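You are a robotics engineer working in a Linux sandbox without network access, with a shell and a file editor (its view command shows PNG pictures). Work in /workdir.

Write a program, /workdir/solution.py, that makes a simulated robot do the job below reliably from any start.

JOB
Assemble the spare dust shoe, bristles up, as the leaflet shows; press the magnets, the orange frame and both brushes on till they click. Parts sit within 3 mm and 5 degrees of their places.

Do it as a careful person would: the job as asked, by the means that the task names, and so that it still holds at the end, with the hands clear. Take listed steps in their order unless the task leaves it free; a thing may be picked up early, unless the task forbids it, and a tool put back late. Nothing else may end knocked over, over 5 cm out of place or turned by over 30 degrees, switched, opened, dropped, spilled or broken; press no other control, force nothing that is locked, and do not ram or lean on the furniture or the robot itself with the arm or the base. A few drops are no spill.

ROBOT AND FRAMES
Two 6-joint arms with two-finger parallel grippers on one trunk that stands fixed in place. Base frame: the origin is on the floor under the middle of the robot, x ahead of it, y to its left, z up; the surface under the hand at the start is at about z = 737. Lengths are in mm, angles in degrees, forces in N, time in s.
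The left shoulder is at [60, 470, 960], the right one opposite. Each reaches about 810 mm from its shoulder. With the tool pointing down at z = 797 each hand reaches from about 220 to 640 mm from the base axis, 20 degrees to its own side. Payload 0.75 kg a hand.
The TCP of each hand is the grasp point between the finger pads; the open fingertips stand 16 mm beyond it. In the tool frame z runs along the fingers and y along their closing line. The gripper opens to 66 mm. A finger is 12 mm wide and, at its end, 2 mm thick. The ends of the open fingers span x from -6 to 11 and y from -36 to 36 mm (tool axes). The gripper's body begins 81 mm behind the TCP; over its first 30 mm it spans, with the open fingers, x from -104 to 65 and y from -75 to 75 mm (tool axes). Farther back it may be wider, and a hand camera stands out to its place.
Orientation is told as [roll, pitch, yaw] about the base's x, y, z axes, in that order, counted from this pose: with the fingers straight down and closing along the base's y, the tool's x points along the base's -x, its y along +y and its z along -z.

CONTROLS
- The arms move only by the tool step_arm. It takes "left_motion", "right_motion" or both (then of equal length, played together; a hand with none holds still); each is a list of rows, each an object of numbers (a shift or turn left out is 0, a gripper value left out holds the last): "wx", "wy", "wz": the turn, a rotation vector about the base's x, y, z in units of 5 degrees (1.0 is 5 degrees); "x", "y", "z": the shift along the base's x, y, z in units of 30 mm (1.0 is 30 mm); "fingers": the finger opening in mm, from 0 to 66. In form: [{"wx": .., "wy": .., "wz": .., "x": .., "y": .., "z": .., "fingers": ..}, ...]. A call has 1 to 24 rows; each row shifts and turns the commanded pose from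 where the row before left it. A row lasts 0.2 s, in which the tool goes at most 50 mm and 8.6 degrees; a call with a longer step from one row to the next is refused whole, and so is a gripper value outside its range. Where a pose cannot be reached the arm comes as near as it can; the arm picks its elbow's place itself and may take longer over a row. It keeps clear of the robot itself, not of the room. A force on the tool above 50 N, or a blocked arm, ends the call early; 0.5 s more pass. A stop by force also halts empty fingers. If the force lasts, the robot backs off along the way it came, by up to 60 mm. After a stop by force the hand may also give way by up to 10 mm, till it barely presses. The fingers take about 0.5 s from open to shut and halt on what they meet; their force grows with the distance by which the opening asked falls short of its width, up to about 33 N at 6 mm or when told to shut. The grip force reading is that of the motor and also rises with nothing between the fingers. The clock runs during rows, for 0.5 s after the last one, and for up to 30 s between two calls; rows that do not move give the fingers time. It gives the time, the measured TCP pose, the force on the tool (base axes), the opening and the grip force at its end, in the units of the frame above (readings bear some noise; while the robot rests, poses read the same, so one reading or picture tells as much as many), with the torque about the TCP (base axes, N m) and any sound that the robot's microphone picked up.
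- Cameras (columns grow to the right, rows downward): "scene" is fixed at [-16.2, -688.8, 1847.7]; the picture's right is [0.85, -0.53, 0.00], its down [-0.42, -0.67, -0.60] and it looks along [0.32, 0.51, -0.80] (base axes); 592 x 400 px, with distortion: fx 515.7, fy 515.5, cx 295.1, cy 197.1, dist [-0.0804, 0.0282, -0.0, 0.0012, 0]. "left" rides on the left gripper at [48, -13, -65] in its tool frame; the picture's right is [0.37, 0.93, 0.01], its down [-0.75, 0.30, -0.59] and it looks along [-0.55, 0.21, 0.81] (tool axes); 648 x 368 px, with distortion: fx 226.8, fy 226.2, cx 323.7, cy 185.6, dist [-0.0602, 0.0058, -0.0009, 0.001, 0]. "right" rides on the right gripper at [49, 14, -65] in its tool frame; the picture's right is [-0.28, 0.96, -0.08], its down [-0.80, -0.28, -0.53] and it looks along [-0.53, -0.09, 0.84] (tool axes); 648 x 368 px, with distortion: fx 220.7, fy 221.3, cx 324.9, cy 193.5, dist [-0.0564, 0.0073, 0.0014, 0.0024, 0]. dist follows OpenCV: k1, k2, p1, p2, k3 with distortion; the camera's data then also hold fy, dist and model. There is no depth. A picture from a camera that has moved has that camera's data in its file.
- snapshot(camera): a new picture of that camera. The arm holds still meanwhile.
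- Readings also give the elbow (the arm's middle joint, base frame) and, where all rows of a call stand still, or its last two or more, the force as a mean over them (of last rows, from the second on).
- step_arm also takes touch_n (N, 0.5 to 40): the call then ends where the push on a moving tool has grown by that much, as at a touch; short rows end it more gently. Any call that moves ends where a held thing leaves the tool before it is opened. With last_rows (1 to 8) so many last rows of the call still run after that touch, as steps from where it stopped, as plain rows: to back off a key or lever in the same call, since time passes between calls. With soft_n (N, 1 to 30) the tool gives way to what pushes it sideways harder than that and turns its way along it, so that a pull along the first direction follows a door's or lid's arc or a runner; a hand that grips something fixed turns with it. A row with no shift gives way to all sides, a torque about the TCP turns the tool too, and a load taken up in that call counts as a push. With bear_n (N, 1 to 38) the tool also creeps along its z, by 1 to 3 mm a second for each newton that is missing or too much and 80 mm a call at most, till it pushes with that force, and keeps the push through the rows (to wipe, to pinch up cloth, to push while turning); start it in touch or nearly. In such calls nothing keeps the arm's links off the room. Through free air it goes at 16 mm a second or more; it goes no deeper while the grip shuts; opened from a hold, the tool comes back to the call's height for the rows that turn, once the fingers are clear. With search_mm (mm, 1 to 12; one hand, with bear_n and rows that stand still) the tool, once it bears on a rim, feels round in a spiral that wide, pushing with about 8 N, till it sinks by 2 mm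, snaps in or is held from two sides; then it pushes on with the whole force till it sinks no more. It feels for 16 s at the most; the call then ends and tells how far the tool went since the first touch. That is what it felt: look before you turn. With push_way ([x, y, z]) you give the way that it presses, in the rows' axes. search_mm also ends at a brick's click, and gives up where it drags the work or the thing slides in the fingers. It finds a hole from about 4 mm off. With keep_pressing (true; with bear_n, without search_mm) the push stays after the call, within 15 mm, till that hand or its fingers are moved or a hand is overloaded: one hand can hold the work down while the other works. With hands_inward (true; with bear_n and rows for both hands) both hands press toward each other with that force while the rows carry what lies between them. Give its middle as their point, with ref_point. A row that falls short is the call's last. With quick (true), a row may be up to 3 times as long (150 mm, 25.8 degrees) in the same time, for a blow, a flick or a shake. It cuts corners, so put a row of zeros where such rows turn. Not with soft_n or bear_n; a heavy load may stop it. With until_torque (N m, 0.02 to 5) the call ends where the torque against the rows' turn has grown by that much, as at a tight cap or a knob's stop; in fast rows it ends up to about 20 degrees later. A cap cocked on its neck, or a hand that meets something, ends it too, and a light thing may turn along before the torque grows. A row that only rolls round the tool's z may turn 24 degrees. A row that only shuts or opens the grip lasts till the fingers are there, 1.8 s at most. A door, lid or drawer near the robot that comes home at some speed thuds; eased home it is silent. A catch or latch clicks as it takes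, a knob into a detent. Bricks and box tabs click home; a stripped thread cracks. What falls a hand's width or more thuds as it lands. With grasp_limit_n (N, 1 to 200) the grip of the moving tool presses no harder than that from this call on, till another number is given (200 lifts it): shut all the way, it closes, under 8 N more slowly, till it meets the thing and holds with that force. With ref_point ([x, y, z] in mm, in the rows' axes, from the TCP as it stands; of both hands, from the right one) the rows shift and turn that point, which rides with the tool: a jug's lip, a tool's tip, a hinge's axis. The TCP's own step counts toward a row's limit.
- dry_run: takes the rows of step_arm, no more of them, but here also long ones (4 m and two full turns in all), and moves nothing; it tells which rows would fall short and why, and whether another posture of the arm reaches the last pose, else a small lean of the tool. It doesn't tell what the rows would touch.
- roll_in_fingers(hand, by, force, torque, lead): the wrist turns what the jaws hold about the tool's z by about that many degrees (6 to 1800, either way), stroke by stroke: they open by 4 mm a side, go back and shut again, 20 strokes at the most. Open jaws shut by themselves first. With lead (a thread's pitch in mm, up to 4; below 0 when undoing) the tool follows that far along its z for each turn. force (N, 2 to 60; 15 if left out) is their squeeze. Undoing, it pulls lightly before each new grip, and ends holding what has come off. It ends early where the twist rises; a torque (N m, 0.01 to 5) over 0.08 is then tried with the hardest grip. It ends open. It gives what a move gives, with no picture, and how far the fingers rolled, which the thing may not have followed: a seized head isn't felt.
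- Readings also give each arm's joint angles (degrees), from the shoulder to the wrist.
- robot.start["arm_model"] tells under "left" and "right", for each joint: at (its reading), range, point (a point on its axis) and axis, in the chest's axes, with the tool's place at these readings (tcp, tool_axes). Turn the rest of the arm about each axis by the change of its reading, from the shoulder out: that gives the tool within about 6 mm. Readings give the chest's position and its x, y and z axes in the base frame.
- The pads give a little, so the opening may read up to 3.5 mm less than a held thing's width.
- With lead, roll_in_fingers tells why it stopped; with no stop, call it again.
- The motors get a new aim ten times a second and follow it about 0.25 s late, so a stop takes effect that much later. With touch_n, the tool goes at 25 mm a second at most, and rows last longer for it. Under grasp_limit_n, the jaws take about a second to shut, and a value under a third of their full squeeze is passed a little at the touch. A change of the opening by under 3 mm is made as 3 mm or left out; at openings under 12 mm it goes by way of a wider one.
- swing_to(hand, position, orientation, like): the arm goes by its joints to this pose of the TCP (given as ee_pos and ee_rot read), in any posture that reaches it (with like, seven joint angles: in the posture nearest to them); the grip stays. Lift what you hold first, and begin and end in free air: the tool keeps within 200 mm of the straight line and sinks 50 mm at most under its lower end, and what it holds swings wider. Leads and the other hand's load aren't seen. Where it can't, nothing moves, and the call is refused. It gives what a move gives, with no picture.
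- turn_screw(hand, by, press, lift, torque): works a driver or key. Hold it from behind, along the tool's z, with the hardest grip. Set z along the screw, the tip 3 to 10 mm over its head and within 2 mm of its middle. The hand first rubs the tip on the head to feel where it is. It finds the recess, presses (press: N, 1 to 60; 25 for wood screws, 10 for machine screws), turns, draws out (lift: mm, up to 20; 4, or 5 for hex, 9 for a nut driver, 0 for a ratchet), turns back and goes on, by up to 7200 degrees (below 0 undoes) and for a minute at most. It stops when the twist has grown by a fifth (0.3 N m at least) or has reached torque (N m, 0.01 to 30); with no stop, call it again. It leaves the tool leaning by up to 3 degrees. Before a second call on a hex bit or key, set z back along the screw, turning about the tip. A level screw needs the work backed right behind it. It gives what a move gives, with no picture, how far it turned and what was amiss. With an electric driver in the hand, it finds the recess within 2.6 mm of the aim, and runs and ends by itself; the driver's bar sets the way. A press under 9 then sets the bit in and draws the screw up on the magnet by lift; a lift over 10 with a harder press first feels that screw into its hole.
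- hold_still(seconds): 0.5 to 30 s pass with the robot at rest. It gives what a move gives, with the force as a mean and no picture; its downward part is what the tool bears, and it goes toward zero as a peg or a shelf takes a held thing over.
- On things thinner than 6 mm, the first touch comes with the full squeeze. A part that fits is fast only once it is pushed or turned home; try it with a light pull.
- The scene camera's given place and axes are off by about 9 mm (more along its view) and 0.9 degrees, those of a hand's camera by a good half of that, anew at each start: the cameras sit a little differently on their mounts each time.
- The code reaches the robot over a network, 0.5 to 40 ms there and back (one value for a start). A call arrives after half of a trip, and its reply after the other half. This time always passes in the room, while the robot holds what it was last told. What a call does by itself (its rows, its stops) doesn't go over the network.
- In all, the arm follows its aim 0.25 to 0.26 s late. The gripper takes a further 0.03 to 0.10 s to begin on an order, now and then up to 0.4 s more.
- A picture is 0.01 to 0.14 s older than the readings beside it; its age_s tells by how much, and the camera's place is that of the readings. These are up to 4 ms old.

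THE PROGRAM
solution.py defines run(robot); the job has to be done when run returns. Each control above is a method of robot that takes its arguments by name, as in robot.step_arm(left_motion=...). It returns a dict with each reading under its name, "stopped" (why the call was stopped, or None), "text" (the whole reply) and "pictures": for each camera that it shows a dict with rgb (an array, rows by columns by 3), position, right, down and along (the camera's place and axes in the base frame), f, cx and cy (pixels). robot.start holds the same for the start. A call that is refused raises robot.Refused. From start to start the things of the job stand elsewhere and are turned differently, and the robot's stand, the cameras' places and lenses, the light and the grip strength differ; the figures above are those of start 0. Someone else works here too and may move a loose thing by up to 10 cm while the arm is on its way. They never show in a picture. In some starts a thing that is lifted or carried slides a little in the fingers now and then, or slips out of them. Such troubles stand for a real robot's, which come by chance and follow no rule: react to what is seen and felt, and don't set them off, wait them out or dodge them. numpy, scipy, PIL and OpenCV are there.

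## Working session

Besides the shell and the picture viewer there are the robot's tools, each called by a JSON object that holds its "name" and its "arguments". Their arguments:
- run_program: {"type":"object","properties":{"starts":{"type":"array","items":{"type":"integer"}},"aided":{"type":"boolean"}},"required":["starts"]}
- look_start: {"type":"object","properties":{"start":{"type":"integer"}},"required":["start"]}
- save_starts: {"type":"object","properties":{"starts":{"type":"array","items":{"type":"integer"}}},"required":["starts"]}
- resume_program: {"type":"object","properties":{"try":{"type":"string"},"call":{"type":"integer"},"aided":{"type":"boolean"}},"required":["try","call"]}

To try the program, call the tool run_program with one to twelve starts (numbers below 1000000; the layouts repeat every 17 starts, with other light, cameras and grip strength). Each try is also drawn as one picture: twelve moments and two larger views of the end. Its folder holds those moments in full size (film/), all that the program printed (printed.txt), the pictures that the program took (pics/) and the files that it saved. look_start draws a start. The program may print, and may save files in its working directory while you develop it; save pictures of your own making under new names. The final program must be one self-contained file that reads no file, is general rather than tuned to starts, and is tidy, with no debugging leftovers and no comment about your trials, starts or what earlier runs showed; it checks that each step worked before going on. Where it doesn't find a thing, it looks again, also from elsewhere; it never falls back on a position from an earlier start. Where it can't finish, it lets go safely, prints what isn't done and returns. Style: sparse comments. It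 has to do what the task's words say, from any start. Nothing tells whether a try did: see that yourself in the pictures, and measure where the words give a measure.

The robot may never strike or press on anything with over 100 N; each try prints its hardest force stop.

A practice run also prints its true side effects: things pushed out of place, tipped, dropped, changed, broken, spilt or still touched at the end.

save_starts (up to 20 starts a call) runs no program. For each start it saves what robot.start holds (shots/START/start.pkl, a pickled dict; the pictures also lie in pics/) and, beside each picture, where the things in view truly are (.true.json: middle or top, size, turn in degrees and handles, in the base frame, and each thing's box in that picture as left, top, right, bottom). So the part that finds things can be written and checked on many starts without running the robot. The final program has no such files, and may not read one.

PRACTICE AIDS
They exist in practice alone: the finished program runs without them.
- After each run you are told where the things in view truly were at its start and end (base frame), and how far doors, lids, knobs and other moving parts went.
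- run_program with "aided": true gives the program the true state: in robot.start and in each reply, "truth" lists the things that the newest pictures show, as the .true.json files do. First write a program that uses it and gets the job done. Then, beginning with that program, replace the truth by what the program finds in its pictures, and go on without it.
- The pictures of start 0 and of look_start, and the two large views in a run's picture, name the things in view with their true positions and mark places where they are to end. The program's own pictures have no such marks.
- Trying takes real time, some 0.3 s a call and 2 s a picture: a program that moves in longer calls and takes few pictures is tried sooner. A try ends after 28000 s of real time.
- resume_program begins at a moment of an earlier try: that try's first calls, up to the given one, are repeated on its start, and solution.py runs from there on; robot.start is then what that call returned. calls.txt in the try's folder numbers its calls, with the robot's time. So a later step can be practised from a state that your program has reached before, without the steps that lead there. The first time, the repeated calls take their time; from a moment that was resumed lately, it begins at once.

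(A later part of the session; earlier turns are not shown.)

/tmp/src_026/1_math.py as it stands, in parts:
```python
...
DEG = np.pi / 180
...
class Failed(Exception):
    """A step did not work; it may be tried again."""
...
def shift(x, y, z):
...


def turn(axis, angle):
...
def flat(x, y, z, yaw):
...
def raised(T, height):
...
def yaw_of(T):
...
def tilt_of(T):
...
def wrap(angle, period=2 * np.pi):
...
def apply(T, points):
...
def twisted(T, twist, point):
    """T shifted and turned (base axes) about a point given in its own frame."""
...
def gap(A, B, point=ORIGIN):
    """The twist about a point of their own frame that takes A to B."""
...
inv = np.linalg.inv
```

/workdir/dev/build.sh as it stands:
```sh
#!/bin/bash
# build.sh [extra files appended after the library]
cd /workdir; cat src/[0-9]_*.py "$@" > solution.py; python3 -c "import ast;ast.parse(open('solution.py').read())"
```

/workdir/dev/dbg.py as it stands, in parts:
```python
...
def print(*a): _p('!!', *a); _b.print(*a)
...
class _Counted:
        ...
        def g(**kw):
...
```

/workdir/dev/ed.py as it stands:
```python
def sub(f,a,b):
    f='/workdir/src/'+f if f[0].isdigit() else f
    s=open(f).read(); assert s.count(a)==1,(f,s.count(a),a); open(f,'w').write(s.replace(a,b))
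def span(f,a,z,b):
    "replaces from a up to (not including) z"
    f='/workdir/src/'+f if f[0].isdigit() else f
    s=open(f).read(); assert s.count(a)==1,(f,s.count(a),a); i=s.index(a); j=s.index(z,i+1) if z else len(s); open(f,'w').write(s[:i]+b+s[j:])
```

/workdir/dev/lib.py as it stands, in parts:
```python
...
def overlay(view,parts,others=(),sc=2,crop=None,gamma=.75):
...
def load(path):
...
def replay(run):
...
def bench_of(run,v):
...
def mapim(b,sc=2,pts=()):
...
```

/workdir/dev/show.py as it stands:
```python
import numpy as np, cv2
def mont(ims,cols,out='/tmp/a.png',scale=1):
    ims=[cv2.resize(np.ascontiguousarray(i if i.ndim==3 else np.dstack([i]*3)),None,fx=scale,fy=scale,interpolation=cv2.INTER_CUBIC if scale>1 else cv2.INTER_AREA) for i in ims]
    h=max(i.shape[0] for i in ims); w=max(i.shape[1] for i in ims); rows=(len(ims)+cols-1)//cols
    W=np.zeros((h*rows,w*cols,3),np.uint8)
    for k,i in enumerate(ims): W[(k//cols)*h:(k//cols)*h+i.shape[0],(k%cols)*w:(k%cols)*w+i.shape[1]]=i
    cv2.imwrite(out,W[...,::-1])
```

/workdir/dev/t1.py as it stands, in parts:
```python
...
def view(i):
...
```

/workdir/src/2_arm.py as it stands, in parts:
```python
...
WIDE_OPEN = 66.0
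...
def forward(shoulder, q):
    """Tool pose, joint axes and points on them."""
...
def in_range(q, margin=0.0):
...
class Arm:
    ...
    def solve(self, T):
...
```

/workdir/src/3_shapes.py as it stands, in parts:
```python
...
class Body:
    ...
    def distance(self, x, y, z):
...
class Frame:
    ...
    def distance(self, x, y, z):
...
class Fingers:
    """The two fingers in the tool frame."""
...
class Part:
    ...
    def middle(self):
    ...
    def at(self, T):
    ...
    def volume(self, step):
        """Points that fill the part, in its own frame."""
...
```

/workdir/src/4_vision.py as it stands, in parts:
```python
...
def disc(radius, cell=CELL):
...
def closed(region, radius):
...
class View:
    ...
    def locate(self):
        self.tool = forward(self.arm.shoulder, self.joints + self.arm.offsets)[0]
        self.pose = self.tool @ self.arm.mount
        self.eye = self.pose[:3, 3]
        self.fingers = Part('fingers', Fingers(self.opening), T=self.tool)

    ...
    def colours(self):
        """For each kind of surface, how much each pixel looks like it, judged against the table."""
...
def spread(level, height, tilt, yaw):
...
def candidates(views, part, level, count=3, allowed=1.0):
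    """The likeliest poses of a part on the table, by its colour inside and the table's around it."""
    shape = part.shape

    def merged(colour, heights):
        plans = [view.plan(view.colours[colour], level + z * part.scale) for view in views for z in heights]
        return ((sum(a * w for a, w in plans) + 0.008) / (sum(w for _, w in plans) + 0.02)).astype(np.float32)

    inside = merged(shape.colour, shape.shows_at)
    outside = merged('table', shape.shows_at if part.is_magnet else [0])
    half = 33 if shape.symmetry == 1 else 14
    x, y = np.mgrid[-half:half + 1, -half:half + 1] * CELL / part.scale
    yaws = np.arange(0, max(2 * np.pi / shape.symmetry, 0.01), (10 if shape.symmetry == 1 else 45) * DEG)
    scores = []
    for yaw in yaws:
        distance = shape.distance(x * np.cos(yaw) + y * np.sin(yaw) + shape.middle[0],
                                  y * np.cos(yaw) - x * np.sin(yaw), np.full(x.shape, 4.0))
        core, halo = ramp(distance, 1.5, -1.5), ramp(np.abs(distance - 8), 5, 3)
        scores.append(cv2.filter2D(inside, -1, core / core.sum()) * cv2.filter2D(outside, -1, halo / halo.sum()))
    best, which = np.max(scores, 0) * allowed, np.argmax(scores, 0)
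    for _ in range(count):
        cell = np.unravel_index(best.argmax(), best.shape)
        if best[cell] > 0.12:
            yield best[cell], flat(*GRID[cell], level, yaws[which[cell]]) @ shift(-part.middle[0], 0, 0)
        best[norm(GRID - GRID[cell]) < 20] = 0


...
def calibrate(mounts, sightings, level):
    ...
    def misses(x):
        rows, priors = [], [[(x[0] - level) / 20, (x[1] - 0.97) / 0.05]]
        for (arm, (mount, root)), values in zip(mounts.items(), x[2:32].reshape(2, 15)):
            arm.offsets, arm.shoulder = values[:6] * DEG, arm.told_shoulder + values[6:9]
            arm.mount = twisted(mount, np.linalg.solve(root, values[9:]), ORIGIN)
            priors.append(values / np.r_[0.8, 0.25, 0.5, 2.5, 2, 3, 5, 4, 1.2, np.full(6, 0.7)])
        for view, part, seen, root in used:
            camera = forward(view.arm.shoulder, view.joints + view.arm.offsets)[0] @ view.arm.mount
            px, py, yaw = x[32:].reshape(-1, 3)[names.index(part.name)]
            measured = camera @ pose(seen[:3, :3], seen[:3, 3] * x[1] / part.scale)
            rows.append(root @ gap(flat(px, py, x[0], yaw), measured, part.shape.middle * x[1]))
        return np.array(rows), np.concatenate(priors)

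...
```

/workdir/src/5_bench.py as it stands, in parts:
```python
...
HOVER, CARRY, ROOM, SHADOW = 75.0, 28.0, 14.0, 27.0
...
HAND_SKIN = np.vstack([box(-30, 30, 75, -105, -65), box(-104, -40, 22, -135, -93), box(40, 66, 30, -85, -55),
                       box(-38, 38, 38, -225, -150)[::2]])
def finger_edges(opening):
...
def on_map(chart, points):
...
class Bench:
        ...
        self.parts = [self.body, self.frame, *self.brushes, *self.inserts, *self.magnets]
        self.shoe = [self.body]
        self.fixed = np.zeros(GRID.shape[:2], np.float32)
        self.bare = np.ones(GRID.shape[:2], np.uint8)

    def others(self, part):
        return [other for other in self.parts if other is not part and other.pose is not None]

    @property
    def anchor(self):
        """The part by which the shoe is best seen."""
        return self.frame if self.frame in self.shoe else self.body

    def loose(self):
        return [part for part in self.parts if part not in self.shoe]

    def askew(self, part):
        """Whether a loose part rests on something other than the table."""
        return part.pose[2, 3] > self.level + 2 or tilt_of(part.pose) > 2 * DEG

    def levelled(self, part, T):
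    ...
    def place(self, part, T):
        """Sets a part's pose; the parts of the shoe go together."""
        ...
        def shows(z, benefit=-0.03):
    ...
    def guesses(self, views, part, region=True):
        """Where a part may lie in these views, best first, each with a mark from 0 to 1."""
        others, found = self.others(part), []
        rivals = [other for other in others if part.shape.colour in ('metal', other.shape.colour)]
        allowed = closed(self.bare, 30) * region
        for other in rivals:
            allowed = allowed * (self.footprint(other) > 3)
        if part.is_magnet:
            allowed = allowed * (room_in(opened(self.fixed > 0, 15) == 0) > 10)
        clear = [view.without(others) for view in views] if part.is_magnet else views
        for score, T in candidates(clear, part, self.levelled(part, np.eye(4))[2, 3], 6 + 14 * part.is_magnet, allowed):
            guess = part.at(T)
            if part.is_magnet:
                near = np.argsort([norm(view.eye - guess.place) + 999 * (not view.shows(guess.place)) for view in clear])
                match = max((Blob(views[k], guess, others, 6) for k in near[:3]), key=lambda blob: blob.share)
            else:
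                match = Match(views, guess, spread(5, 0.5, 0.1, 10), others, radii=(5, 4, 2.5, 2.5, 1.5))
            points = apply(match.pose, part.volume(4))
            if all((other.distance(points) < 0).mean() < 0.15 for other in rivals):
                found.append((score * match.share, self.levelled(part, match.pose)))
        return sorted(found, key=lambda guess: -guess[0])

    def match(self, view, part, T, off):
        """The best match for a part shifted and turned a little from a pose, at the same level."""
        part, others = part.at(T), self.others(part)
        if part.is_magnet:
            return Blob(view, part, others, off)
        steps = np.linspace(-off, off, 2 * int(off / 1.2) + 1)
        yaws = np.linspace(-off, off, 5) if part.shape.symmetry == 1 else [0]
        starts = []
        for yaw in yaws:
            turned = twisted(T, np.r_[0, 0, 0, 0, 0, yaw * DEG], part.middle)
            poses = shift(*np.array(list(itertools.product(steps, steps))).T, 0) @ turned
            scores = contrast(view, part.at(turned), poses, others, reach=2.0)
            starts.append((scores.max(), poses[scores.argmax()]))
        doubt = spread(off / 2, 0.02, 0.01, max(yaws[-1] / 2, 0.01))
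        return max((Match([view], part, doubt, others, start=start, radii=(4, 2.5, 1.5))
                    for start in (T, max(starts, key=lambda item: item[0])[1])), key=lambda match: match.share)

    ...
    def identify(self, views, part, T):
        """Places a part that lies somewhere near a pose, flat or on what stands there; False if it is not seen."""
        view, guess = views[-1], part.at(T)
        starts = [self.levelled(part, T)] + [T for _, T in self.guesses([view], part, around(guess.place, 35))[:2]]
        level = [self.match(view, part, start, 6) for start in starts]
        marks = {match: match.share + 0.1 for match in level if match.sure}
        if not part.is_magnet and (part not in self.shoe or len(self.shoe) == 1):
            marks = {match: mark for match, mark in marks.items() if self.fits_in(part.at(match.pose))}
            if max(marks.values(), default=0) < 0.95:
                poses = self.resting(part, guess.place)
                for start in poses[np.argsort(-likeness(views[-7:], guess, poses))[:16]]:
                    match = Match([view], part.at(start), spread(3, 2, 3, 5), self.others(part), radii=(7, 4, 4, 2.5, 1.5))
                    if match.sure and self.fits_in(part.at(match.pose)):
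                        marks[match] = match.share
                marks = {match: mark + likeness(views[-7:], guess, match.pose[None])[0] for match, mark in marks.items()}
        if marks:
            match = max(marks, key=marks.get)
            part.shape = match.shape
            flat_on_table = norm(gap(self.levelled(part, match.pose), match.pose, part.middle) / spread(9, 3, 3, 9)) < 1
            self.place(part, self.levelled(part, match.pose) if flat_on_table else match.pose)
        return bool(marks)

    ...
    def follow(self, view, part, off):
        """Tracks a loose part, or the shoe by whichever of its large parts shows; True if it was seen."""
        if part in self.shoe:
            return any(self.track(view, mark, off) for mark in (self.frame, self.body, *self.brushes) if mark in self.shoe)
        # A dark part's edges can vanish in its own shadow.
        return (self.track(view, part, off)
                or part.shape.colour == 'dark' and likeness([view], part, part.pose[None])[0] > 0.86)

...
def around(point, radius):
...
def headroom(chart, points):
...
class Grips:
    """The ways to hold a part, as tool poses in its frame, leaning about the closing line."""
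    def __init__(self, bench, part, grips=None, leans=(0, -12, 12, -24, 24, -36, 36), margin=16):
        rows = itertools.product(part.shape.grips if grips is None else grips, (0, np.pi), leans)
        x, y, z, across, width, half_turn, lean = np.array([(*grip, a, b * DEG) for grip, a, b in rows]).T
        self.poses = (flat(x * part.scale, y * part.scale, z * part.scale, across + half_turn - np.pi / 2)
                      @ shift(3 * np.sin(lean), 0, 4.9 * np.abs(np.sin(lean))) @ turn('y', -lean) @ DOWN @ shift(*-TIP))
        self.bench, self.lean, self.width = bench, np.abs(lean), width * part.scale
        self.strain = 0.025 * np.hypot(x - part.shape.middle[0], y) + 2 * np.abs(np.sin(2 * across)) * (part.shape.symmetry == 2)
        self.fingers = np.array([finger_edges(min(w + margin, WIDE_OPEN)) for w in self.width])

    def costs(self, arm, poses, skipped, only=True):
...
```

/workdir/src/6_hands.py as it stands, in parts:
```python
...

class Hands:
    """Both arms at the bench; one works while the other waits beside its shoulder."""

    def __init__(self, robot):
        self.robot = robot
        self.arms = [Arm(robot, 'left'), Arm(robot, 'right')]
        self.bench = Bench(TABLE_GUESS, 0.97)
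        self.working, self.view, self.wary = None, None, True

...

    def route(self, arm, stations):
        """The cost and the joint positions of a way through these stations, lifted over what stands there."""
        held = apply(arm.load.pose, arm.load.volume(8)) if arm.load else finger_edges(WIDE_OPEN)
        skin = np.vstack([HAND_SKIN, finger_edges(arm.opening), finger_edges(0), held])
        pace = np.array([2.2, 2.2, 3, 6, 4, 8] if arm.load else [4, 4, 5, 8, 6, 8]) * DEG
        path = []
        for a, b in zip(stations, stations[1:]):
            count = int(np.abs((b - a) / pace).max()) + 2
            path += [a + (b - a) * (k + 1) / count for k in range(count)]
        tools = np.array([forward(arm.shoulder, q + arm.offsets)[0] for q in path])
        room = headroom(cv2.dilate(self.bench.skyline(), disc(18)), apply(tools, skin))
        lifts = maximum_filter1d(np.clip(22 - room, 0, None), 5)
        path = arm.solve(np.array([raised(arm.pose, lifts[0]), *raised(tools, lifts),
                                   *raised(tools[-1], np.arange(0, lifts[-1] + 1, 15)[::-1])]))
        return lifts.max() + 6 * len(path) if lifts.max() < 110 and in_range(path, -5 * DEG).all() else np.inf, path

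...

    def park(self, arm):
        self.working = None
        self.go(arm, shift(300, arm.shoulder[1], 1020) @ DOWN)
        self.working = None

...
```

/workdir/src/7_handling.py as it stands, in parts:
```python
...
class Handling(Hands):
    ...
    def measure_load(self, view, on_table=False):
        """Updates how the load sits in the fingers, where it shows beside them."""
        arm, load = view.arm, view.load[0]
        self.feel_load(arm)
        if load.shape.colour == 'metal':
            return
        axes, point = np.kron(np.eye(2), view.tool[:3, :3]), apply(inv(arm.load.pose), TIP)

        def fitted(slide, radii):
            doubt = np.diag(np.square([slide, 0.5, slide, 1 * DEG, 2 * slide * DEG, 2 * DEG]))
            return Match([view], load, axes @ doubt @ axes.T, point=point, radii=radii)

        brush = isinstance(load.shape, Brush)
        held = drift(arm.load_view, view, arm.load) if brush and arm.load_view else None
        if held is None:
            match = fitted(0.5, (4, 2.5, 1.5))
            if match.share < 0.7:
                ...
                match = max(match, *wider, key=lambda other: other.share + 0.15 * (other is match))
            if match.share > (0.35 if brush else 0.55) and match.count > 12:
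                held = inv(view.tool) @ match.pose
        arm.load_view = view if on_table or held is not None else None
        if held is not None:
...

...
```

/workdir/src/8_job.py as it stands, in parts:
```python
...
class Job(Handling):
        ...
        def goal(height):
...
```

```bash
cd /workdir/dev && python3 - <<'E'
from ed import *
sub('5_bench.py','''    @property
    def anchor(self):''','''    def company(self, part, T):
        """What may hide a part that lies at this pose."""
        if part not in self.shoe:
            return self.others(part)
        return ([member.at(T @ inv(part.seat) @ member.seat) for member in self.shoe]
                + [other.at(other.last) for other in self.loose() if other.last is not None])

    @property
    def anchor(self):''')
sub('5_bench.py','''spread(5, 0.5, 0.1, 10), others, radii''','''spread(5, 0.5, 0.1, 10), self.company(part, T), radii''')
sub('5_bench.py','''        part, others = part.at(T), self.others(part)
        if part.is_magnet:
            return Blob''','''        part, others = part.at(T), self.company(part, T)
        if part.is_magnet:
            return Blob''')
sub('5_bench.py','''        self.bench, self.lean, self.width = bench, np.abs(lean), width * part.scale
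        self.strain = 0.025 * np.hypot(x - part.shape.middle[0], y) + 2 * np.abs(np.sin(2 * across)) * (part.shape.symmetry == 2)
        self.fingers = np.array([finger_edges(min(w + margin, WIDE_OPEN)) for w in self.width])
''','''        self.bench, self.part, self.lean, self.width = bench, part, np.abs(lean), width * part.scale
        self.lever = np.hypot(x - part.shape.middle[0], y)
        self.skew = np.abs(np.sin(2 * across)) * (part.shape.symmetry == 2)
        self.fingers = np.array([finger_edges(min(w + margin, WIDE_OPEN)) for w in self.width])

    @cached_property
    def strain(self):
        """How likely the part is to turn in each grip: by its weight, or because the fingers' shafts meet it."""
        points = self.part.volume(2)
        clash = np.array([-Fingers(width).distance(*apply(inv(T), points).T).min()
                          for T, width in zip(self.poses, self.width)])
        return 0.025 * self.lever + 2 * self.skew + 0.4 * (clash - 1.5).clip(0) ** 2 * isinstance(self.part.shape, Brush)
''')
span('6_hands.py','''    def route(self''','''    def park(''','''    def route(self, arm, stations, skyline):
        """The cost and the joint positions of a way through these stations, lifted over what stands there."""
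        held = apply(arm.load.pose, arm.load.volume(8)) if arm.load else finger_edges(WIDE_OPEN)
        skin = np.vstack([HAND_SKIN, finger_edges(arm.opening), finger_edges(0), held])
        pace = np.array([2.2, 2.2, 3, 6, 4, 8] if arm.load else [4, 4, 5, 8, 6, 8]) * DEG
        path = []
        for a, b in zip(stations, stations[1:]):
            count = int(np.abs((b - a) / pace).max()) + 2
            path += [a + (b - a) * (k + 1) / count for k in range(count)]
        tools = np.array([arm.pose_at(q) for q in path])
        lifts = maximum_filter1d(np.clip(22 - headroom(skyline, apply(tools, skin)), 0, None), 5)
        path = arm.solve(np.array([raised(arm.pose, lifts[0]), *raised(tools, lifts),
                                   *raised(tools[-1], np.arange(0, lifts[-1] + 1, 15)[::-1])]))
        if lifts.max() > 110 or not in_range(path, -5 * DEG).all():
            return np.inf, path
        cost = lifts.max() + 6 * len(path)
        if arm.load:
            # A load is best carried low and over the free table.
            beneath = on_map(np.where(self.bench.bare, skyline - self.bench.level, 50), apply(tools, held))
            cost += 0.5 * lifts.sum() + beneath.max(1).sum() + beneath.mean(1).sum()
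        return cost, path

    def go(self, arm, goal):
        """Takes a hand through free air to a pose."""
        if self.working not in (None, arm):
            self.park(self.working)
        self.working = arm
        start, end = arm.joints, arm.solve(goal)
        ways = [[], [np.r_[q[0], np.array([5, 88, 0, 87]) * DEG, q[5]] for q in (start, end)]]
        ways += [[np.r_[(start + share * (end - start))[:5], q[5]] for q in (start, end)] for share in (0, 0.5, 1)]
        if arm.load:
            steps = np.arange(-150, 151, 50)
            for share, x, y in itertools.product((0.25, 0.75), steps, steps):
                T = arm.pose_at(start + share * (end - start))
                station = arm.solve(shift(x, y, goal[2, 3] - T[2, 3]) @ T)
                ways += [[station]] * bool(in_range(station, 3 * DEG))
        skyline = cv2.dilate(self.bench.skyline(), disc(18))
        cost, path = min((self.route(arm, [start, *way, end], skyline) for way in ways), key=lambda route: route[0])
        if not np.isfinite(cost):
            raise Failed(f'no free way for the {arm.side} hand')
        arm.follow(path, fingers=None if arm.load else WIDE_OPEN)

''')
sub('2_arm.py','''    @property
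    def pose(self):
        return forward(self.shoulder, self.joints + self.offsets)[0]
''','''    def pose_at(self, q):
        return forward(self.shoulder, q + self.offsets)[0]

    @property
    def pose(self):
        return self.pose_at(self.joints)
''')
sub('4_vision.py','''forward(self.arm.shoulder, self.joints + self.arm.offsets)[0]
        self.pose''','''self.arm.pose_at(self.joints)
        self.pose''')
sub('4_vision.py','''forward(view.arm.shoulder, view.joints + view.arm.offsets)[0] @ view.arm.mount''','''view.arm.pose_at(view.joints) @ view.arm.mount''')
E
cat lib.py
```

```text
import glob,sys,pickle,json
for _f in sorted(glob.glob('/workdir/src/[0-9]_*.py')): exec(compile(open(_f).read(),_f,'exec'))
from show import mont
np.set_printoptions(precision=2,suppress=True,linewidth=200)
class FakeRobot:
    def __init__(s,start): s.start=start
def overlay(view,parts,others=(),sc=2,crop=None,gamma=.75):
    im=cv2.resize((255*(view.rgb/255)**gamma).astype(np.uint8),None,fx=sc,fy=sc,interpolation=cv2.INTER_CUBIC)
    for p in parts:
        e=view.edges_of(p,[o for o in others if o.name!=p.name])
        if not len(e[0]): continue
        px,n=view.across(p.pose,e); off=view.seek(px,n,p.shape.tone,1.5)
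        for u,o in zip((px+.5)*sc-.5,off): cv2.circle(im,tuple(np.round(u*16).astype(int)),15,(0,255,0) if abs(o)<.8 else (255,0,255),-1,cv2.LINE_AA,4)
    if crop:
        u=((view.project(parts[0].place)+.5)*sc).clip(0,[648*sc,368*sc]).astype(int); im=np.pad(im,((crop,crop),(crop,crop),(0,0)))[u[1]:u[1]+2*crop,u[0]:u[0]+2*crop]
    return im
def load(path):
    start,log=pickle.load(open(path,'rb')); arms={h:Arm(FakeRobot(start),h) for h in('left','right')}; views=[]
    for l in log:
        a=arms[l['side']]; a.joints,a.opening=l['joints'],l['opening']; v=View(a,l['pic']); v.tag=l['tag']; views.append(v)
    return start,arms,views
S12=[0,2,3,5,6,7,10,12,13,14,15,16]
TRUTH=pickle.load(open('/workdir/dev/all_truth.pkl','rb'))
def shape_of(name,cls): return Brush(45,1) if name=='wide brush' else Brush(47,-1) if name=='narrow brush' else globals()[cls]()
def replay(run):
    path=f'/workdir/runs/{run}/log.pkl'; start,log=pickle.load(open(path,'rb')); views=[]
    start=pickle.load(open('/workdir/shots/0/start.pkl','rb'))
    for i,l in enumerate(log):
        a=Arm(FakeRobot(start),l['side']); c=[m for m in log[i:] if m['side']==l['side'] and np.any(m['cal'][0])]; c=c[0] if c else l
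        a.offsets,a.mount,a.table_tone,a.shoulder=c['cal']; a.joints,a.opening=l['joints'],l['opening']
        if l['load']: a.load=Part(l['load'][0],shape_of(*l['load'][:2]),l['scale'],l['load'][2])
        v=View(a,l['pic']); v.index=i; v.level,v.scale=c['level'],c['scale']
        v.parts={n:Part(n,shape_of(n,cl),c['scale'],T) for n,cl,T in (l['parts'] or c['parts']) if T is not None}
        if a.load: v.parts[a.load.name]=a.load.at(v.tool@a.load.pose)
        views.append(v)
    return views
def bench_of(run,v):
    l=_logs.setdefault(run,None) or pickle.load(open(f'/workdir/runs/{run}/log.pkl','rb'))[1]; _logs.clear(); _logs[run]=l; l=l[v.index]
    b=Bench(v.level,v.scale); b.bare,b.fixed=l['maps']
    for p,(n,cl,T) in zip(b.parts,l['parts']): p.shape,p.pose=shape_of(n,cl),T
    b.shoe=[p for p in b.parts if p.name in l['shoe']]
    return b
_logs={}
def job_of(run,cp):
    import base64,zlib,io
    robot=FakeRobot(pickle.load(open(f'/workdir/runs/{run}/log.pkl','rb'))[0])
    class U(pickle.Unpickler):
        def persistent_load(s,k): return robot if k=='ROBOT' else None if k=='VIEW' else globals()[k[1:]]
    return U(io.BytesIO(zlib.decompress(base64.b64decode(open(glob.glob(f'/workdir/runs/{run}/cp_{cp}_*')[0]).read())))).load()[1]
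def mapim(b,sc=2,pts=()):
    m=np.dstack([np.clip(b.skyline()-b.level,0,255)**.6*9,b.bare*90,0*b.bare]).astype(np.uint8)
    for p in pts: i,j=np.rint((p[:2]-GRID[0,0])/CELL).astype(int); m[i,j]=255
    return cv2.resize(np.ascontiguousarray(m[::-1,::-1]),None,fx=sc,fy=sc,interpolation=0)
```

```bash
cd /workdir/dev && python3 - <<'E'
from ed import *
sub('5_bench.py',''' ** 2 * isinstance(self.part.shape, Brush)''',''' ** 2''')
from lib import *
import time
run='027_start4'; vs=replay(run)
b=bench_of(run,vs[90])
for p in b.parts[:7]:
    t=time.time(); g=Grips(b,p); s=g.strain-0.025*g.lever-2*g.skew
    print(p.name,[np.percentile(s[np.isclose(g.lean,l*DEG)],[0,50,100]).round(1) for l in (0,12,24)],'%.2f'%(time.time()-t))
true=vs[90].parts['frame'].pose
for i in [97,105,106,107,108,109,110,111,112,120,127]:
  for known in (1,0):
    b=bench_of(run,vs[i])
    for p in b.parts: p.last=vs[90].parts[p.name].pose if known else p.pose
    r=b.identify(vs[i-6:i+1],b.frame,true)
    m=b.match(vs[i],b.frame,true,6)
    print(i,known,r,r and gap(true,b.frame.pose,b.frame.middle)[[0,1,5]],'%.2f'%m.share,m.count)
b=bench_of(run,vs[97]); 
for p in b.parts: p.last=p.pose
print([(round(m,2),gap(true,T,b.frame.middle)[[0,1,5]]) for m,T in b.guesses(vs[91:97],b.frame)])
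E
```

```text
body [array([0., 0., 0.]), array([0., 0., 0.]), array([0., 0., 0.])] 0.22
frame [array([0., 0., 0.]), array([0., 0., 0.]), array([0., 0., 0.])] 0.07
wide brush [array([0., 0., 0.]), array([0. , 0. , 1.9]), array([ 0. ,  5.1, 22.3])] 0.07
narrow brush [array([0., 0., 0.]), array([0. , 0. , 5.2]), array([ 0. ,  8.7, 24.2])] 0.07
collar [array([0., 0., 0.]), array([0., 0., 0.]), array([0., 0., 0.])] 0.03
grille [array([0., 0., 0.]), array([0., 0., 0.]), array([0., 0., 0.])] 0.03
first magnet [array([0., 0., 0.]), array([0., 0., 0.]), array([0., 0., 0.])] 0.02
97 1 False False 0.44 25
97 0 False False 0.29 31
105 1 True [-0.67 -0.91 -0.01] 0.65 55
105 0 True [-0.61 -0.93 -0.01] 0.67 57
106 1 False False 0.54 65
106 0 True [-1.33 -0.7  -0.  ] 0.64 70
107 1 False False 0.47 22
107 0 True [-0.5  -1.27 -0.  ] 0.55 31
108 1 True [-1.29 -0.77 -0.01] 0.57 38
108 0 True [-1.27 -0.72 -0.01] 0.59 41
109 1 False False 0.73 11
109 0 True [-0.95 -0.63 -0.01] 0.76 16
110 1 True [-0.85 -0.87 -0.  ] 0.82 27
110 0 True [-0.78 -0.76 -0.  ] 0.88 35
111 1 True [ 0.83 -0.6   0.  ] 0.59 47
111 0 True [ 0.79 -0.68  0.  ] 0.61 49
112 1 True [-1.25  0.71 -0.01] 0.74 51
112 0 True [-1.26  0.67 -0.  ] 0.78 52
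120 1 False False 0.42 24
120 0 False False 0.46 27
127 1 True [-1.31 -0.59 -0.  ] 0.64 67
127 0 True [-1.35 -0.6  -0.  ] 0.74 70
[(np.float32(0.0), array([-229.44,  399.75,   -1.12])), (np.float32(0.0), array([-232.44,  423.75,   -0.6 ])), (np.float32(0.0), array([-214.44,  414.75,   -0.42])), (np.float32(0.0), array([-211.44,  390.75,   -0.6 ])), (np.float32(0.0), array([-232.44,  378.75,   -1.12])), (np.float32(0.0), array([-195.68,  399.  ,   -0.21]))]
```

```bash
cd /workdir/dev && rm -f /tmp/a.png && python3 - <<'E'
from lib import *
run='027_start4'; vs=replay(run)
P=vs[90].parts; ims=[]
for i in (97,120,107):
    for n in ('frame','body'):
        ims.append(overlay(vs[i],[P[n]],list(P.values()),2,190))
mont(ims[::2]+ims[1::2],3)
b=bench_of(run,vs[97])
for p in b.parts: p.last=p.pose
true=P['frame'].pose
for i in range(91,98): print(i,vs[i].eye.round(),vs[i].shows(P['frame'].place))
print([(round(float(s),2),gap(true,T,b.frame.middle)[[0,1,5]]) for s,T in candidates(vs[91:97],b.frame,true[2,3],4,around(P['frame'].place,100))])
for i in [97,105,106,107,108,109,110,111,112,120,127]:
    print(i,[(n.name,'%.2f'%m.share,m.count) for n in (b.frame,b.body,b.brushes[0]) for m in [b.match(vs[i],n,P[n.name].pose,6)]])
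E
```

```text
91 [ 194.  229. 1034.] True
92 [ 314.  226. 1036.] True
93 [406. 224. 987.] False
94 [ 186. -125. 1043.] False
95 [ 307. -124. 1046.] False
96 [ 399. -125.  996.] False
97 [373. 309. 939.] True
[]
97 [('frame', '0.29', 31), ('body', '0.82', 33), ('wide brush', '0.76', 95)]
105 [('frame', '0.42', 58), ('body', '0.97', 33), ('wide brush', '0.73', 95)]
106 [('frame', '0.47', 70), ('body', '0.65', 48), ('wide brush', '0.94', 118)]
107 [('frame', '0.36', 35), ('body', '0.90', 37), ('wide brush', '0.82', 110)]
108 [('frame', '0.41', 48), ('body', '0.80', 35), ('wide brush', '0.87', 116)]
109 [('frame', '0.38', 27), ('body', '0.97', 36), ('wide brush', '0.89', 125)]
110 [('frame', '0.45', 41), ('body', '0.80', 24), ('wide brush', '0.93', 55)]
111 [('frame', '0.30', 50), ('body', '0.27', 18), ('wide brush', '1.00', 58)]
112 [('frame', '0.57', 61), ('body', '0.88', 15), ('wide brush', '0.98', 98)]
120 [('frame', '0.32', 34), ('body', '0.85', 29), ('wide brush', '0.75', 101)]
127 [('frame', '0.52', 76), ('body', '0.68', 47), ('wide brush', '0.73', 97)]
```

View /tmp/a.png

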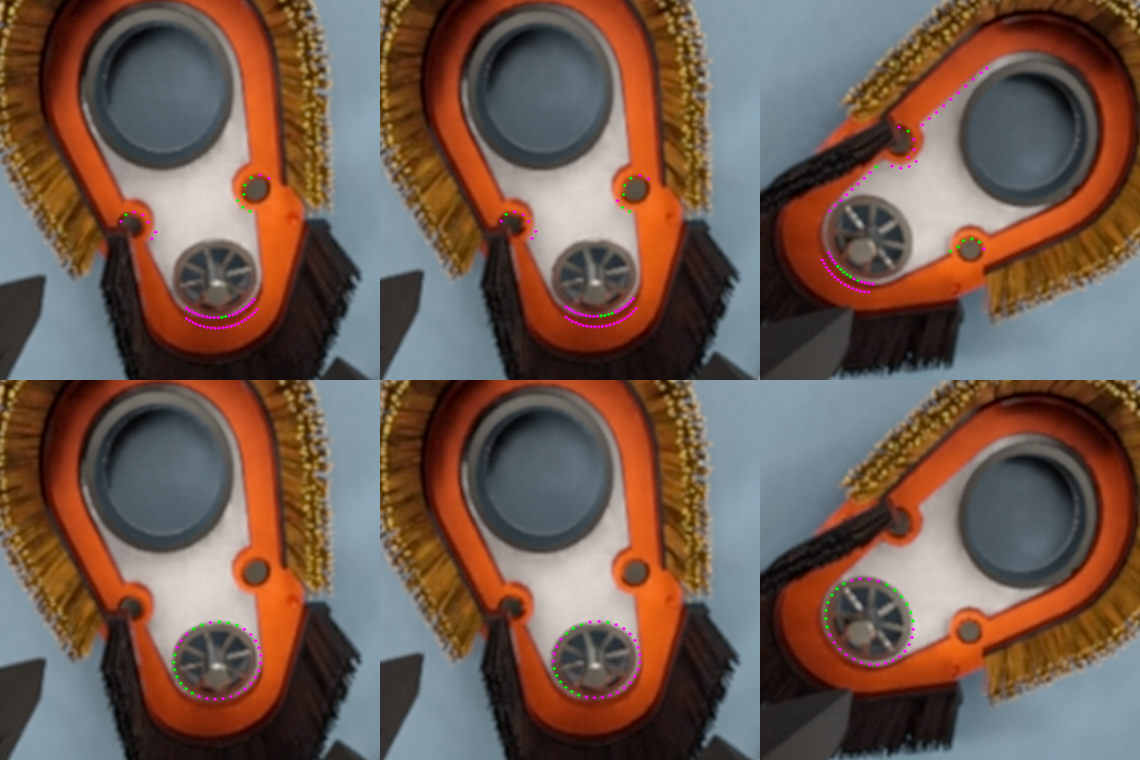

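```bash
cd /workdir/dev && python3 - <<'E'
from ed import *
sub('4_vision.py','''    half = 33 if''','''    if isinstance(shape, Frame):
        outside = np.maximum(outside, 0.6 * (1 - inside))
    half = 33 if''')
from lib import *
run='027_start4'; vs=replay(run)
P=vs[90].parts; b=bench_of(run,vs[97]); true=P['frame'].pose
for V in (vs[91:97],vs[91:98],vs[97:98],vs[106:107],vs[91:97]+vs[106:107],vs[107:108],vs[109:110],vs[111:112]):
    print([(round(float(s),2),gap(true,T,b.frame.middle)[[0,1,5]].round(1)) for s,T in candidates(V,b.frame,true[2,3],3,closed(b.bare,30))])
ims=[np.uint8(255*np.dstack([v.colours[c] for c in('orange','white','table')])) for v in (vs[91],vs[92],vs[97],vs[107])]
mont([np.uint8(vs[91].rgb),np.uint8(vs[92].rgb)]+ims,2)
E
```

```text
[(0.21, array([-229.4,  399.7,   -1.1])), (0.2, array([-1.4,  0.7, -0.1])), (0.2, array([-232.4,  423.7,   -0.6]))]
[(0.21, array([-229.4,  399.7,   -1.1])), (0.21, array([-1.4,  0.7, -0.1])), (0.2, array([-232.4,  423.7,   -0.6]))]
[(0.22, array([-1.4,  0.7, -0.1])), (0.22, array([-127.4, -179.3,    2.2])), (0.21, array([-133.4, -200.3,   -0.8]))]
[(0.21, array([-226.4,  411.7,   -0.6])), (0.21, array([-229.4,  387.7,   -0.8])), (0.2, array([-151.4,  -26.3,    0.1]))]
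[(0.22, array([-229.4,  423.7,   -0.6])), (0.21, array([-235.4,  402.7,   -0.9])), (0.19, array([-232.4,  381.7,    2. ]))]
[(0.21, array([226.6, 192.7,  -1.6])), (0.21, array([247.6, 201.7,   1.3])), (0.21, array([ 142.6, -173.3,    2.9]))]
[(0.27, array([-1.4,  0.7, -0.1])), (0.22, array([-25.4, -29.3,  -2.2])), (0.22, array([ -22.4, -302.3,    2.7]))]
[(0.21, array([ -1.4, 291.7,  -0.8])), (0.2, array([  4.6, 312.7,  -0.8])), (0.2, array([-115.4, -137.3,   -3. ]))]
```

View /tmp/a.png

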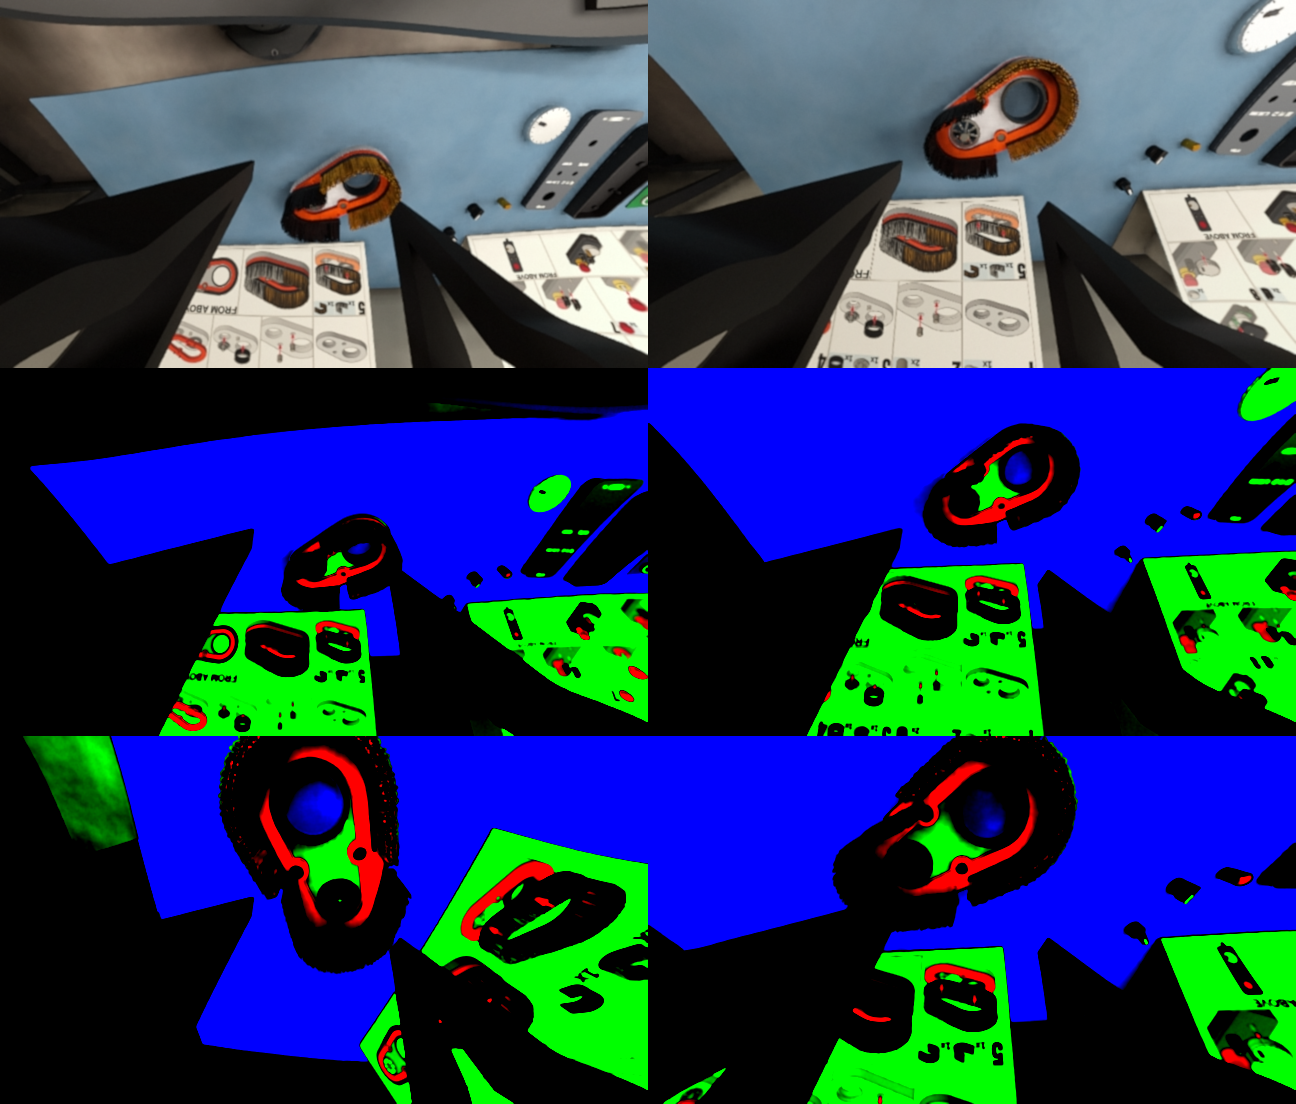

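```bash
cd /workdir/dev && python3 - <<'E'
from ed import *
sub('4_vision.py','''np.maximum(outside, 0.6 * (1 - inside))''','''np.maximum(outside, 0.9 - 1.25 * inside)''')
sub('5_bench.py','''    def loose(self):''','''    def landmarks(self):
        return [part for part in (self.frame, self.body, *self.brushes) if part in self.shoe]

    def loose(self):''')
span('5_bench.py','''    @property
    def anchor(self):''','''    def landmarks(self):''','''    @property
    def anchor(self):
        """The part by which the shoe is best seen."""
        return self.landmarks()[0]

''')
sub('5_bench.py','''for mark in (self.frame, self.body, *self.brushes) if mark in self.shoe)''','''for mark in self.landmarks())''')
sub('5_bench.py','''found.append((score * match.share, ''','''found.append((score * max(match.share, 0.6 * (part in self.shoe[1:])), ''')
span('5_bench.py','''        level = [self.match(view, part, start, 6)''','''            marks = {match: mark for match, mark in marks.items() if self.fits''','''        if part in self.shoe[1:]:
            match, mark = max(((self.match(view, mark, start @ inv(part.seat) @ mark.seat, 6), mark)
                               for start in starts for mark in self.landmarks()), key=lambda item: item[0].sure * item[0].count)
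            self.place(mark, self.levelled(mark, match.pose) if match.sure else None)
            return match.sure
        level = [self.match(view, part, start, 6) for start in starts]
        marks = {match: match.share + 0.1 for match in level if match.sure}
        if not part.is_magnet and (part not in self.shoe or len(self.shoe) == 1):
''')
from lib import *
run='027_start4'; vs=replay(run)
P=vs[90].parts; true=P['frame'].pose
for V in (vs[91:97],vs[91:98],vs[97:98],vs[106:107],vs[91:97]+vs[106:107],vs[107:108],vs[109:110],vs[111:112]):
    b=bench_of(run,vs[97])
    for p in b.parts: p.last=p.pose
    print([(round(float(s),2),gap(true,T,b.frame.middle)[[0,1,5]].round(2)) for s,T in b.guesses(V,b.frame)[:2]],end=' ')
    r=b.identify(V,b.frame,twisted(true,np.r_[15,-10,0,0,0,.3],b.frame.middle)); print(r and gap(true,b.frame.pose,b.frame.middle)[[0,1,2,5]])
E
```

```text
[(0.17, array([-4.26,  2.42, -0.08])), (0.14, array([  5.35, -11.53,   3.06]))] False
[(0.18, array([-3.09,  3.86, -0.06])), (0.14, array([  7.07, -18.07,  -0.18]))] [-1.76  0.86 -0.   -0.01]
[(0.19, array([-1.23,  4.29, -0.17])), (0.17, array([-22.02,  16.39,   0.2 ]))] [-1.76  0.86 -0.   -0.01]
[(0.15, array([101.43,  33.61,  -1.84])), (0.13, array([127.43,  16.04,   2.03]))] [-1.1   0.26 -0.   -0.  ]
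[(0.15, array([-1.71,  2.1 , -0.  ])), (0.13, array([-232.44,  411.75,   -0.77]))] [-1.1   0.26 -0.   -0.  ]
[(0.14, array([-27.4 ,  28.67,   0.39])), (0.14, array([  6.53, -12.92,   3.08]))] False
[(0.23, array([-1.42,  4.63, -0.16])), (0.16, array([-25.44, -29.25,  -2.17]))] [-0.54 -0.41 -0.    0.  ]
[(0.13, array([  1.69, 300.87,  -0.63])), (0.13, array([  7.56, 312.75,  -0.95]))] [ 0.91  0.24 -0.    0.  ]
```

```bash
cd /workdir/dev && rm -f /tmp/a.png && python3 - <<'E'
from ed import *
sub('7_handling.py','''(0.35 if brush else 0.55)''','''(0.35 if brush and on_table else 0.55)''')
from lib import *
import time,re
ims=[]
for run in ('027_start16','027_start33','027_start2','027_start6','027_start32','027_start12'):
    log=pickle.load(open(f'/workdir/runs/{run}/log.pkl','rb'))[1]; vs=replay(run); n=0
    for v,w in zip(vs,vs[1:]):
        if v.load and v.load[0].name in('body','frame') and not vs[v.index-1].load and n<2:
            n+=1
            H=Hands.__new__(Hands); H.bench=bench_of(run,v); H.working=None
            for p in H.bench.parts: p.last=p.pose
            a=v.arm; a.joints=a.solve(raised(a.pose,CARRY)); got=[]
            a.follow=lambda path,**k: got.append(path)
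            goal=w.tool if w.load else raised(flat(405,312,v.level,53*DEG)@shift(-a.load.middle[0],0,0)@inv(a.load.pose),CARRY)
            t=time.time(); H.go(a,goal); path=got[0]
            pts=[apply(a.pose_at(q)@a.load.pose,x) for q in path for x in ([-45,0,0],[40,0,0],[120,0,0])]
            print(run,v.load[0].name,len(path),'top %.0f'%(max(p[2] for p in pts)-v.level),'%.1fs'%(time.time()-t))
            ims.append(mapim(H.bench,1,pts)[40:220,30:330])
mont(ims,4)
E
```

```text
027_start16 body 26 top 80 0.3s
027_start33 body 32 top 93 0.3s
027_start33 frame 25 top 78 0.2s
027_start2 body 29 top 138 0.3s
027_start2 frame 33 top 84 0.3s
027_start6 body 35 top 45 0.4s
027_start6 frame 19 top 57 0.3s
027_start32 body 25 top 54 0.3s
027_start32 frame 30 top 60 0.4s
027_start12 body 25 top 40 0.4s
027_start12 frame 29 top 61 0.4s
```

View /tmp/a.png

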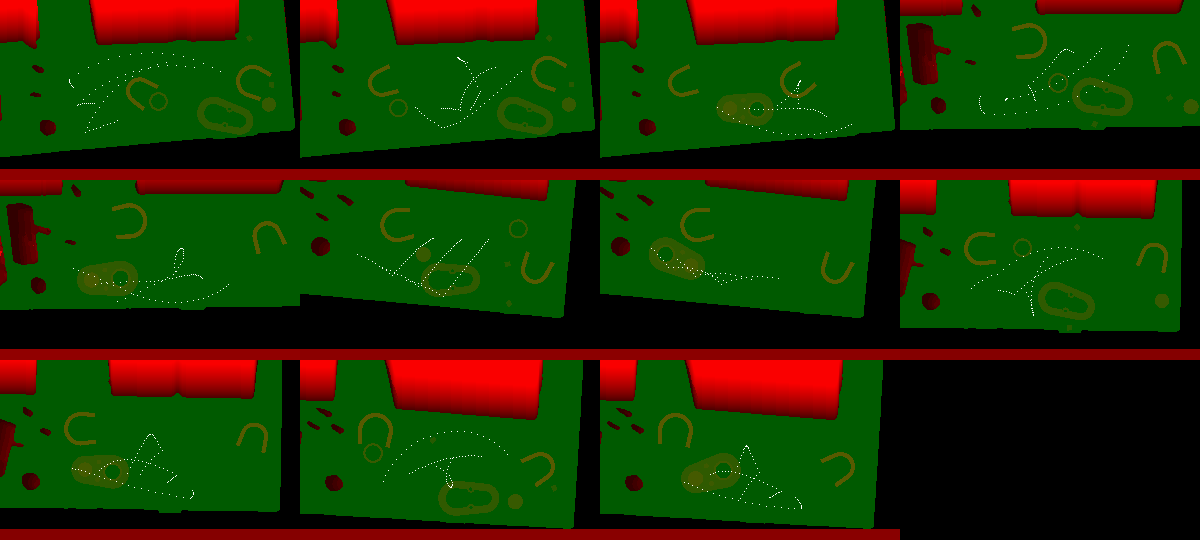

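```bash
cd /workdir/dev && rm -f /tmp/a.png && python3 - <<'E'
from ed import *
sub('6_hands.py','''            # A load is best carried low and over the free table.
            beneath = on_map(np.where(self.bench.bare, skyline - self.bench.level, 50), apply(tools, held))
            cost += 0.5 * lifts.sum() + beneath.max(1).sum() + beneath.mean(1).sum()
''','''            # A load is best carried low, level and over the free table.
            points = apply(raised(tools, lifts), held)
            tops = points[..., 2].max(1)
            beneath = on_map(np.where(self.bench.bare, skyline - self.bench.level, 50), points)
            cost += (0.7 * (tops - tops.min()) + beneath.max(1) + beneath.mean(1)).sum()
''')
span('6_hands.py','''        if arm.load:
            steps = np''','''        skyline = cv2.dilate''','''        ways += list(level_ways(arm, goal)) if arm.load else []
''')
sub('6_hands.py','''class Hands:''','''def level_ways(arm, goal):
    """The stations of bent ways to a pose, along which the load turns about the upright."""
    start, point = arm.pose, apply(arm.load.pose, arm.load.middle)
    yaw = wrap(yaw_of(goal @ turn('z', np.pi / 2)) - yaw_of(start @ turn('z', np.pi / 2)))
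    bends = range(-135, 136, 45)
    for swing, delay, x, y in itertools.product((yaw, yaw - np.copysign(2 * np.pi, yaw)), (0.5, 1, 2), bends, bends):
        rest = gap(start, twisted(goal, np.r_[0, 0, 0, 0, 0, -swing], point), point)
        stations = arm.solve(np.array([twisted(twisted(start, share * rest, point),
                                               np.r_[np.sin(np.pi * share) * np.array([x, y, 0, 0, 0]), swing * share ** delay], point)
                                       for share in (0.2, 0.4, 0.6, 0.8)]))
        if in_range(stations, 2 * DEG).all():
            yield stations


class Hands:''')
sub('6_hands.py','''count = int(np.abs((b - a) / pace).max()) + 2''','''count = int(np.abs((b - a) / pace).max() + 1.5)''')
open('routes.py','w').write('''from lib import *
import time,re
ims=[]
for run in sys.argv[1:]:
    log=pickle.load(open(f'/workdir/runs/{run}/log.pkl','rb'))[1]; vs=replay(run); n=0
    for v,w in zip(vs,vs[1:]):
        if v.load and v.load[0].name in('body','frame','narrow brush') and not vs[v.index-1].load and n<3:
            n+=1
            H=Hands.__new__(Hands); H.bench=bench_of(run,v); H.working=None
            for p in H.bench.parts: p.last=p.pose
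            a=v.arm; a.joints=a.solve(raised(a.pose,CARRY)); got=[]
            a.follow=lambda path,**k: got.append(path)
            goal=w.tool if w.load else raised(flat(405,312,v.level,53*DEG)@shift(-a.load.middle[0],0,0)@inv(a.load.pose),CARRY)
            t=time.time(); H.go(a,goal); path=got[0]
            pts=[apply(a.pose_at(q)@a.load.pose,a.load.middle*[1,1,0]+x) for q in path for x in ([-60,0,0],[0,0,0],[60,0,0])]
            print(run,v.load[0].name,len(path),'top %.0f'%(max(p[2] for p in pts)-v.level),'tilt %.0f'%max(tilt_of(a.pose_at(q)@a.load.pose)/DEG for q in path),'%.1fs'%(time.time()-t))
            ims.append(mapim(H.bench,1,pts)[40:220,30:330])
mont(ims,4)
''')
E
python3 routes.py 027_start16 027_start33 027_start2 027_start6 027_start32
```

```text
027_start16 body 18 top 91 tilt 16 0.6s
027_start33 narrow brush 22 top 43 tilt 0 1.0s
027_start33 body 39 top 50 tilt 17 0.5s
027_start33 frame 25 top 74 tilt 12 0.7s
027_start2 body 33 top 52 tilt 4 0.4s
027_start2 frame 41 top 57 tilt 2 1.0s
027_start2 frame 26 top 57 tilt 1 0.9s
027_start6 body 33 top 43 tilt 0 1.1s
027_start6 frame 21 top 57 tilt 0 1.2s
027_start6 narrow brush 11 top 28 tilt 2 0.7s
027_start32 body 28 top 43 tilt 1 1.1s
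027_start32 frame 31 top 55 tilt 0 1.1s
027_start32 narrow brush 12 top 28 tilt 1 0.6s
```

```bash
cd /workdir && dev/build.sh dev/dbg.py && rm -rf /tmp/src_028 && cp -r src /tmp/src_028
```

```text
(no output)
```

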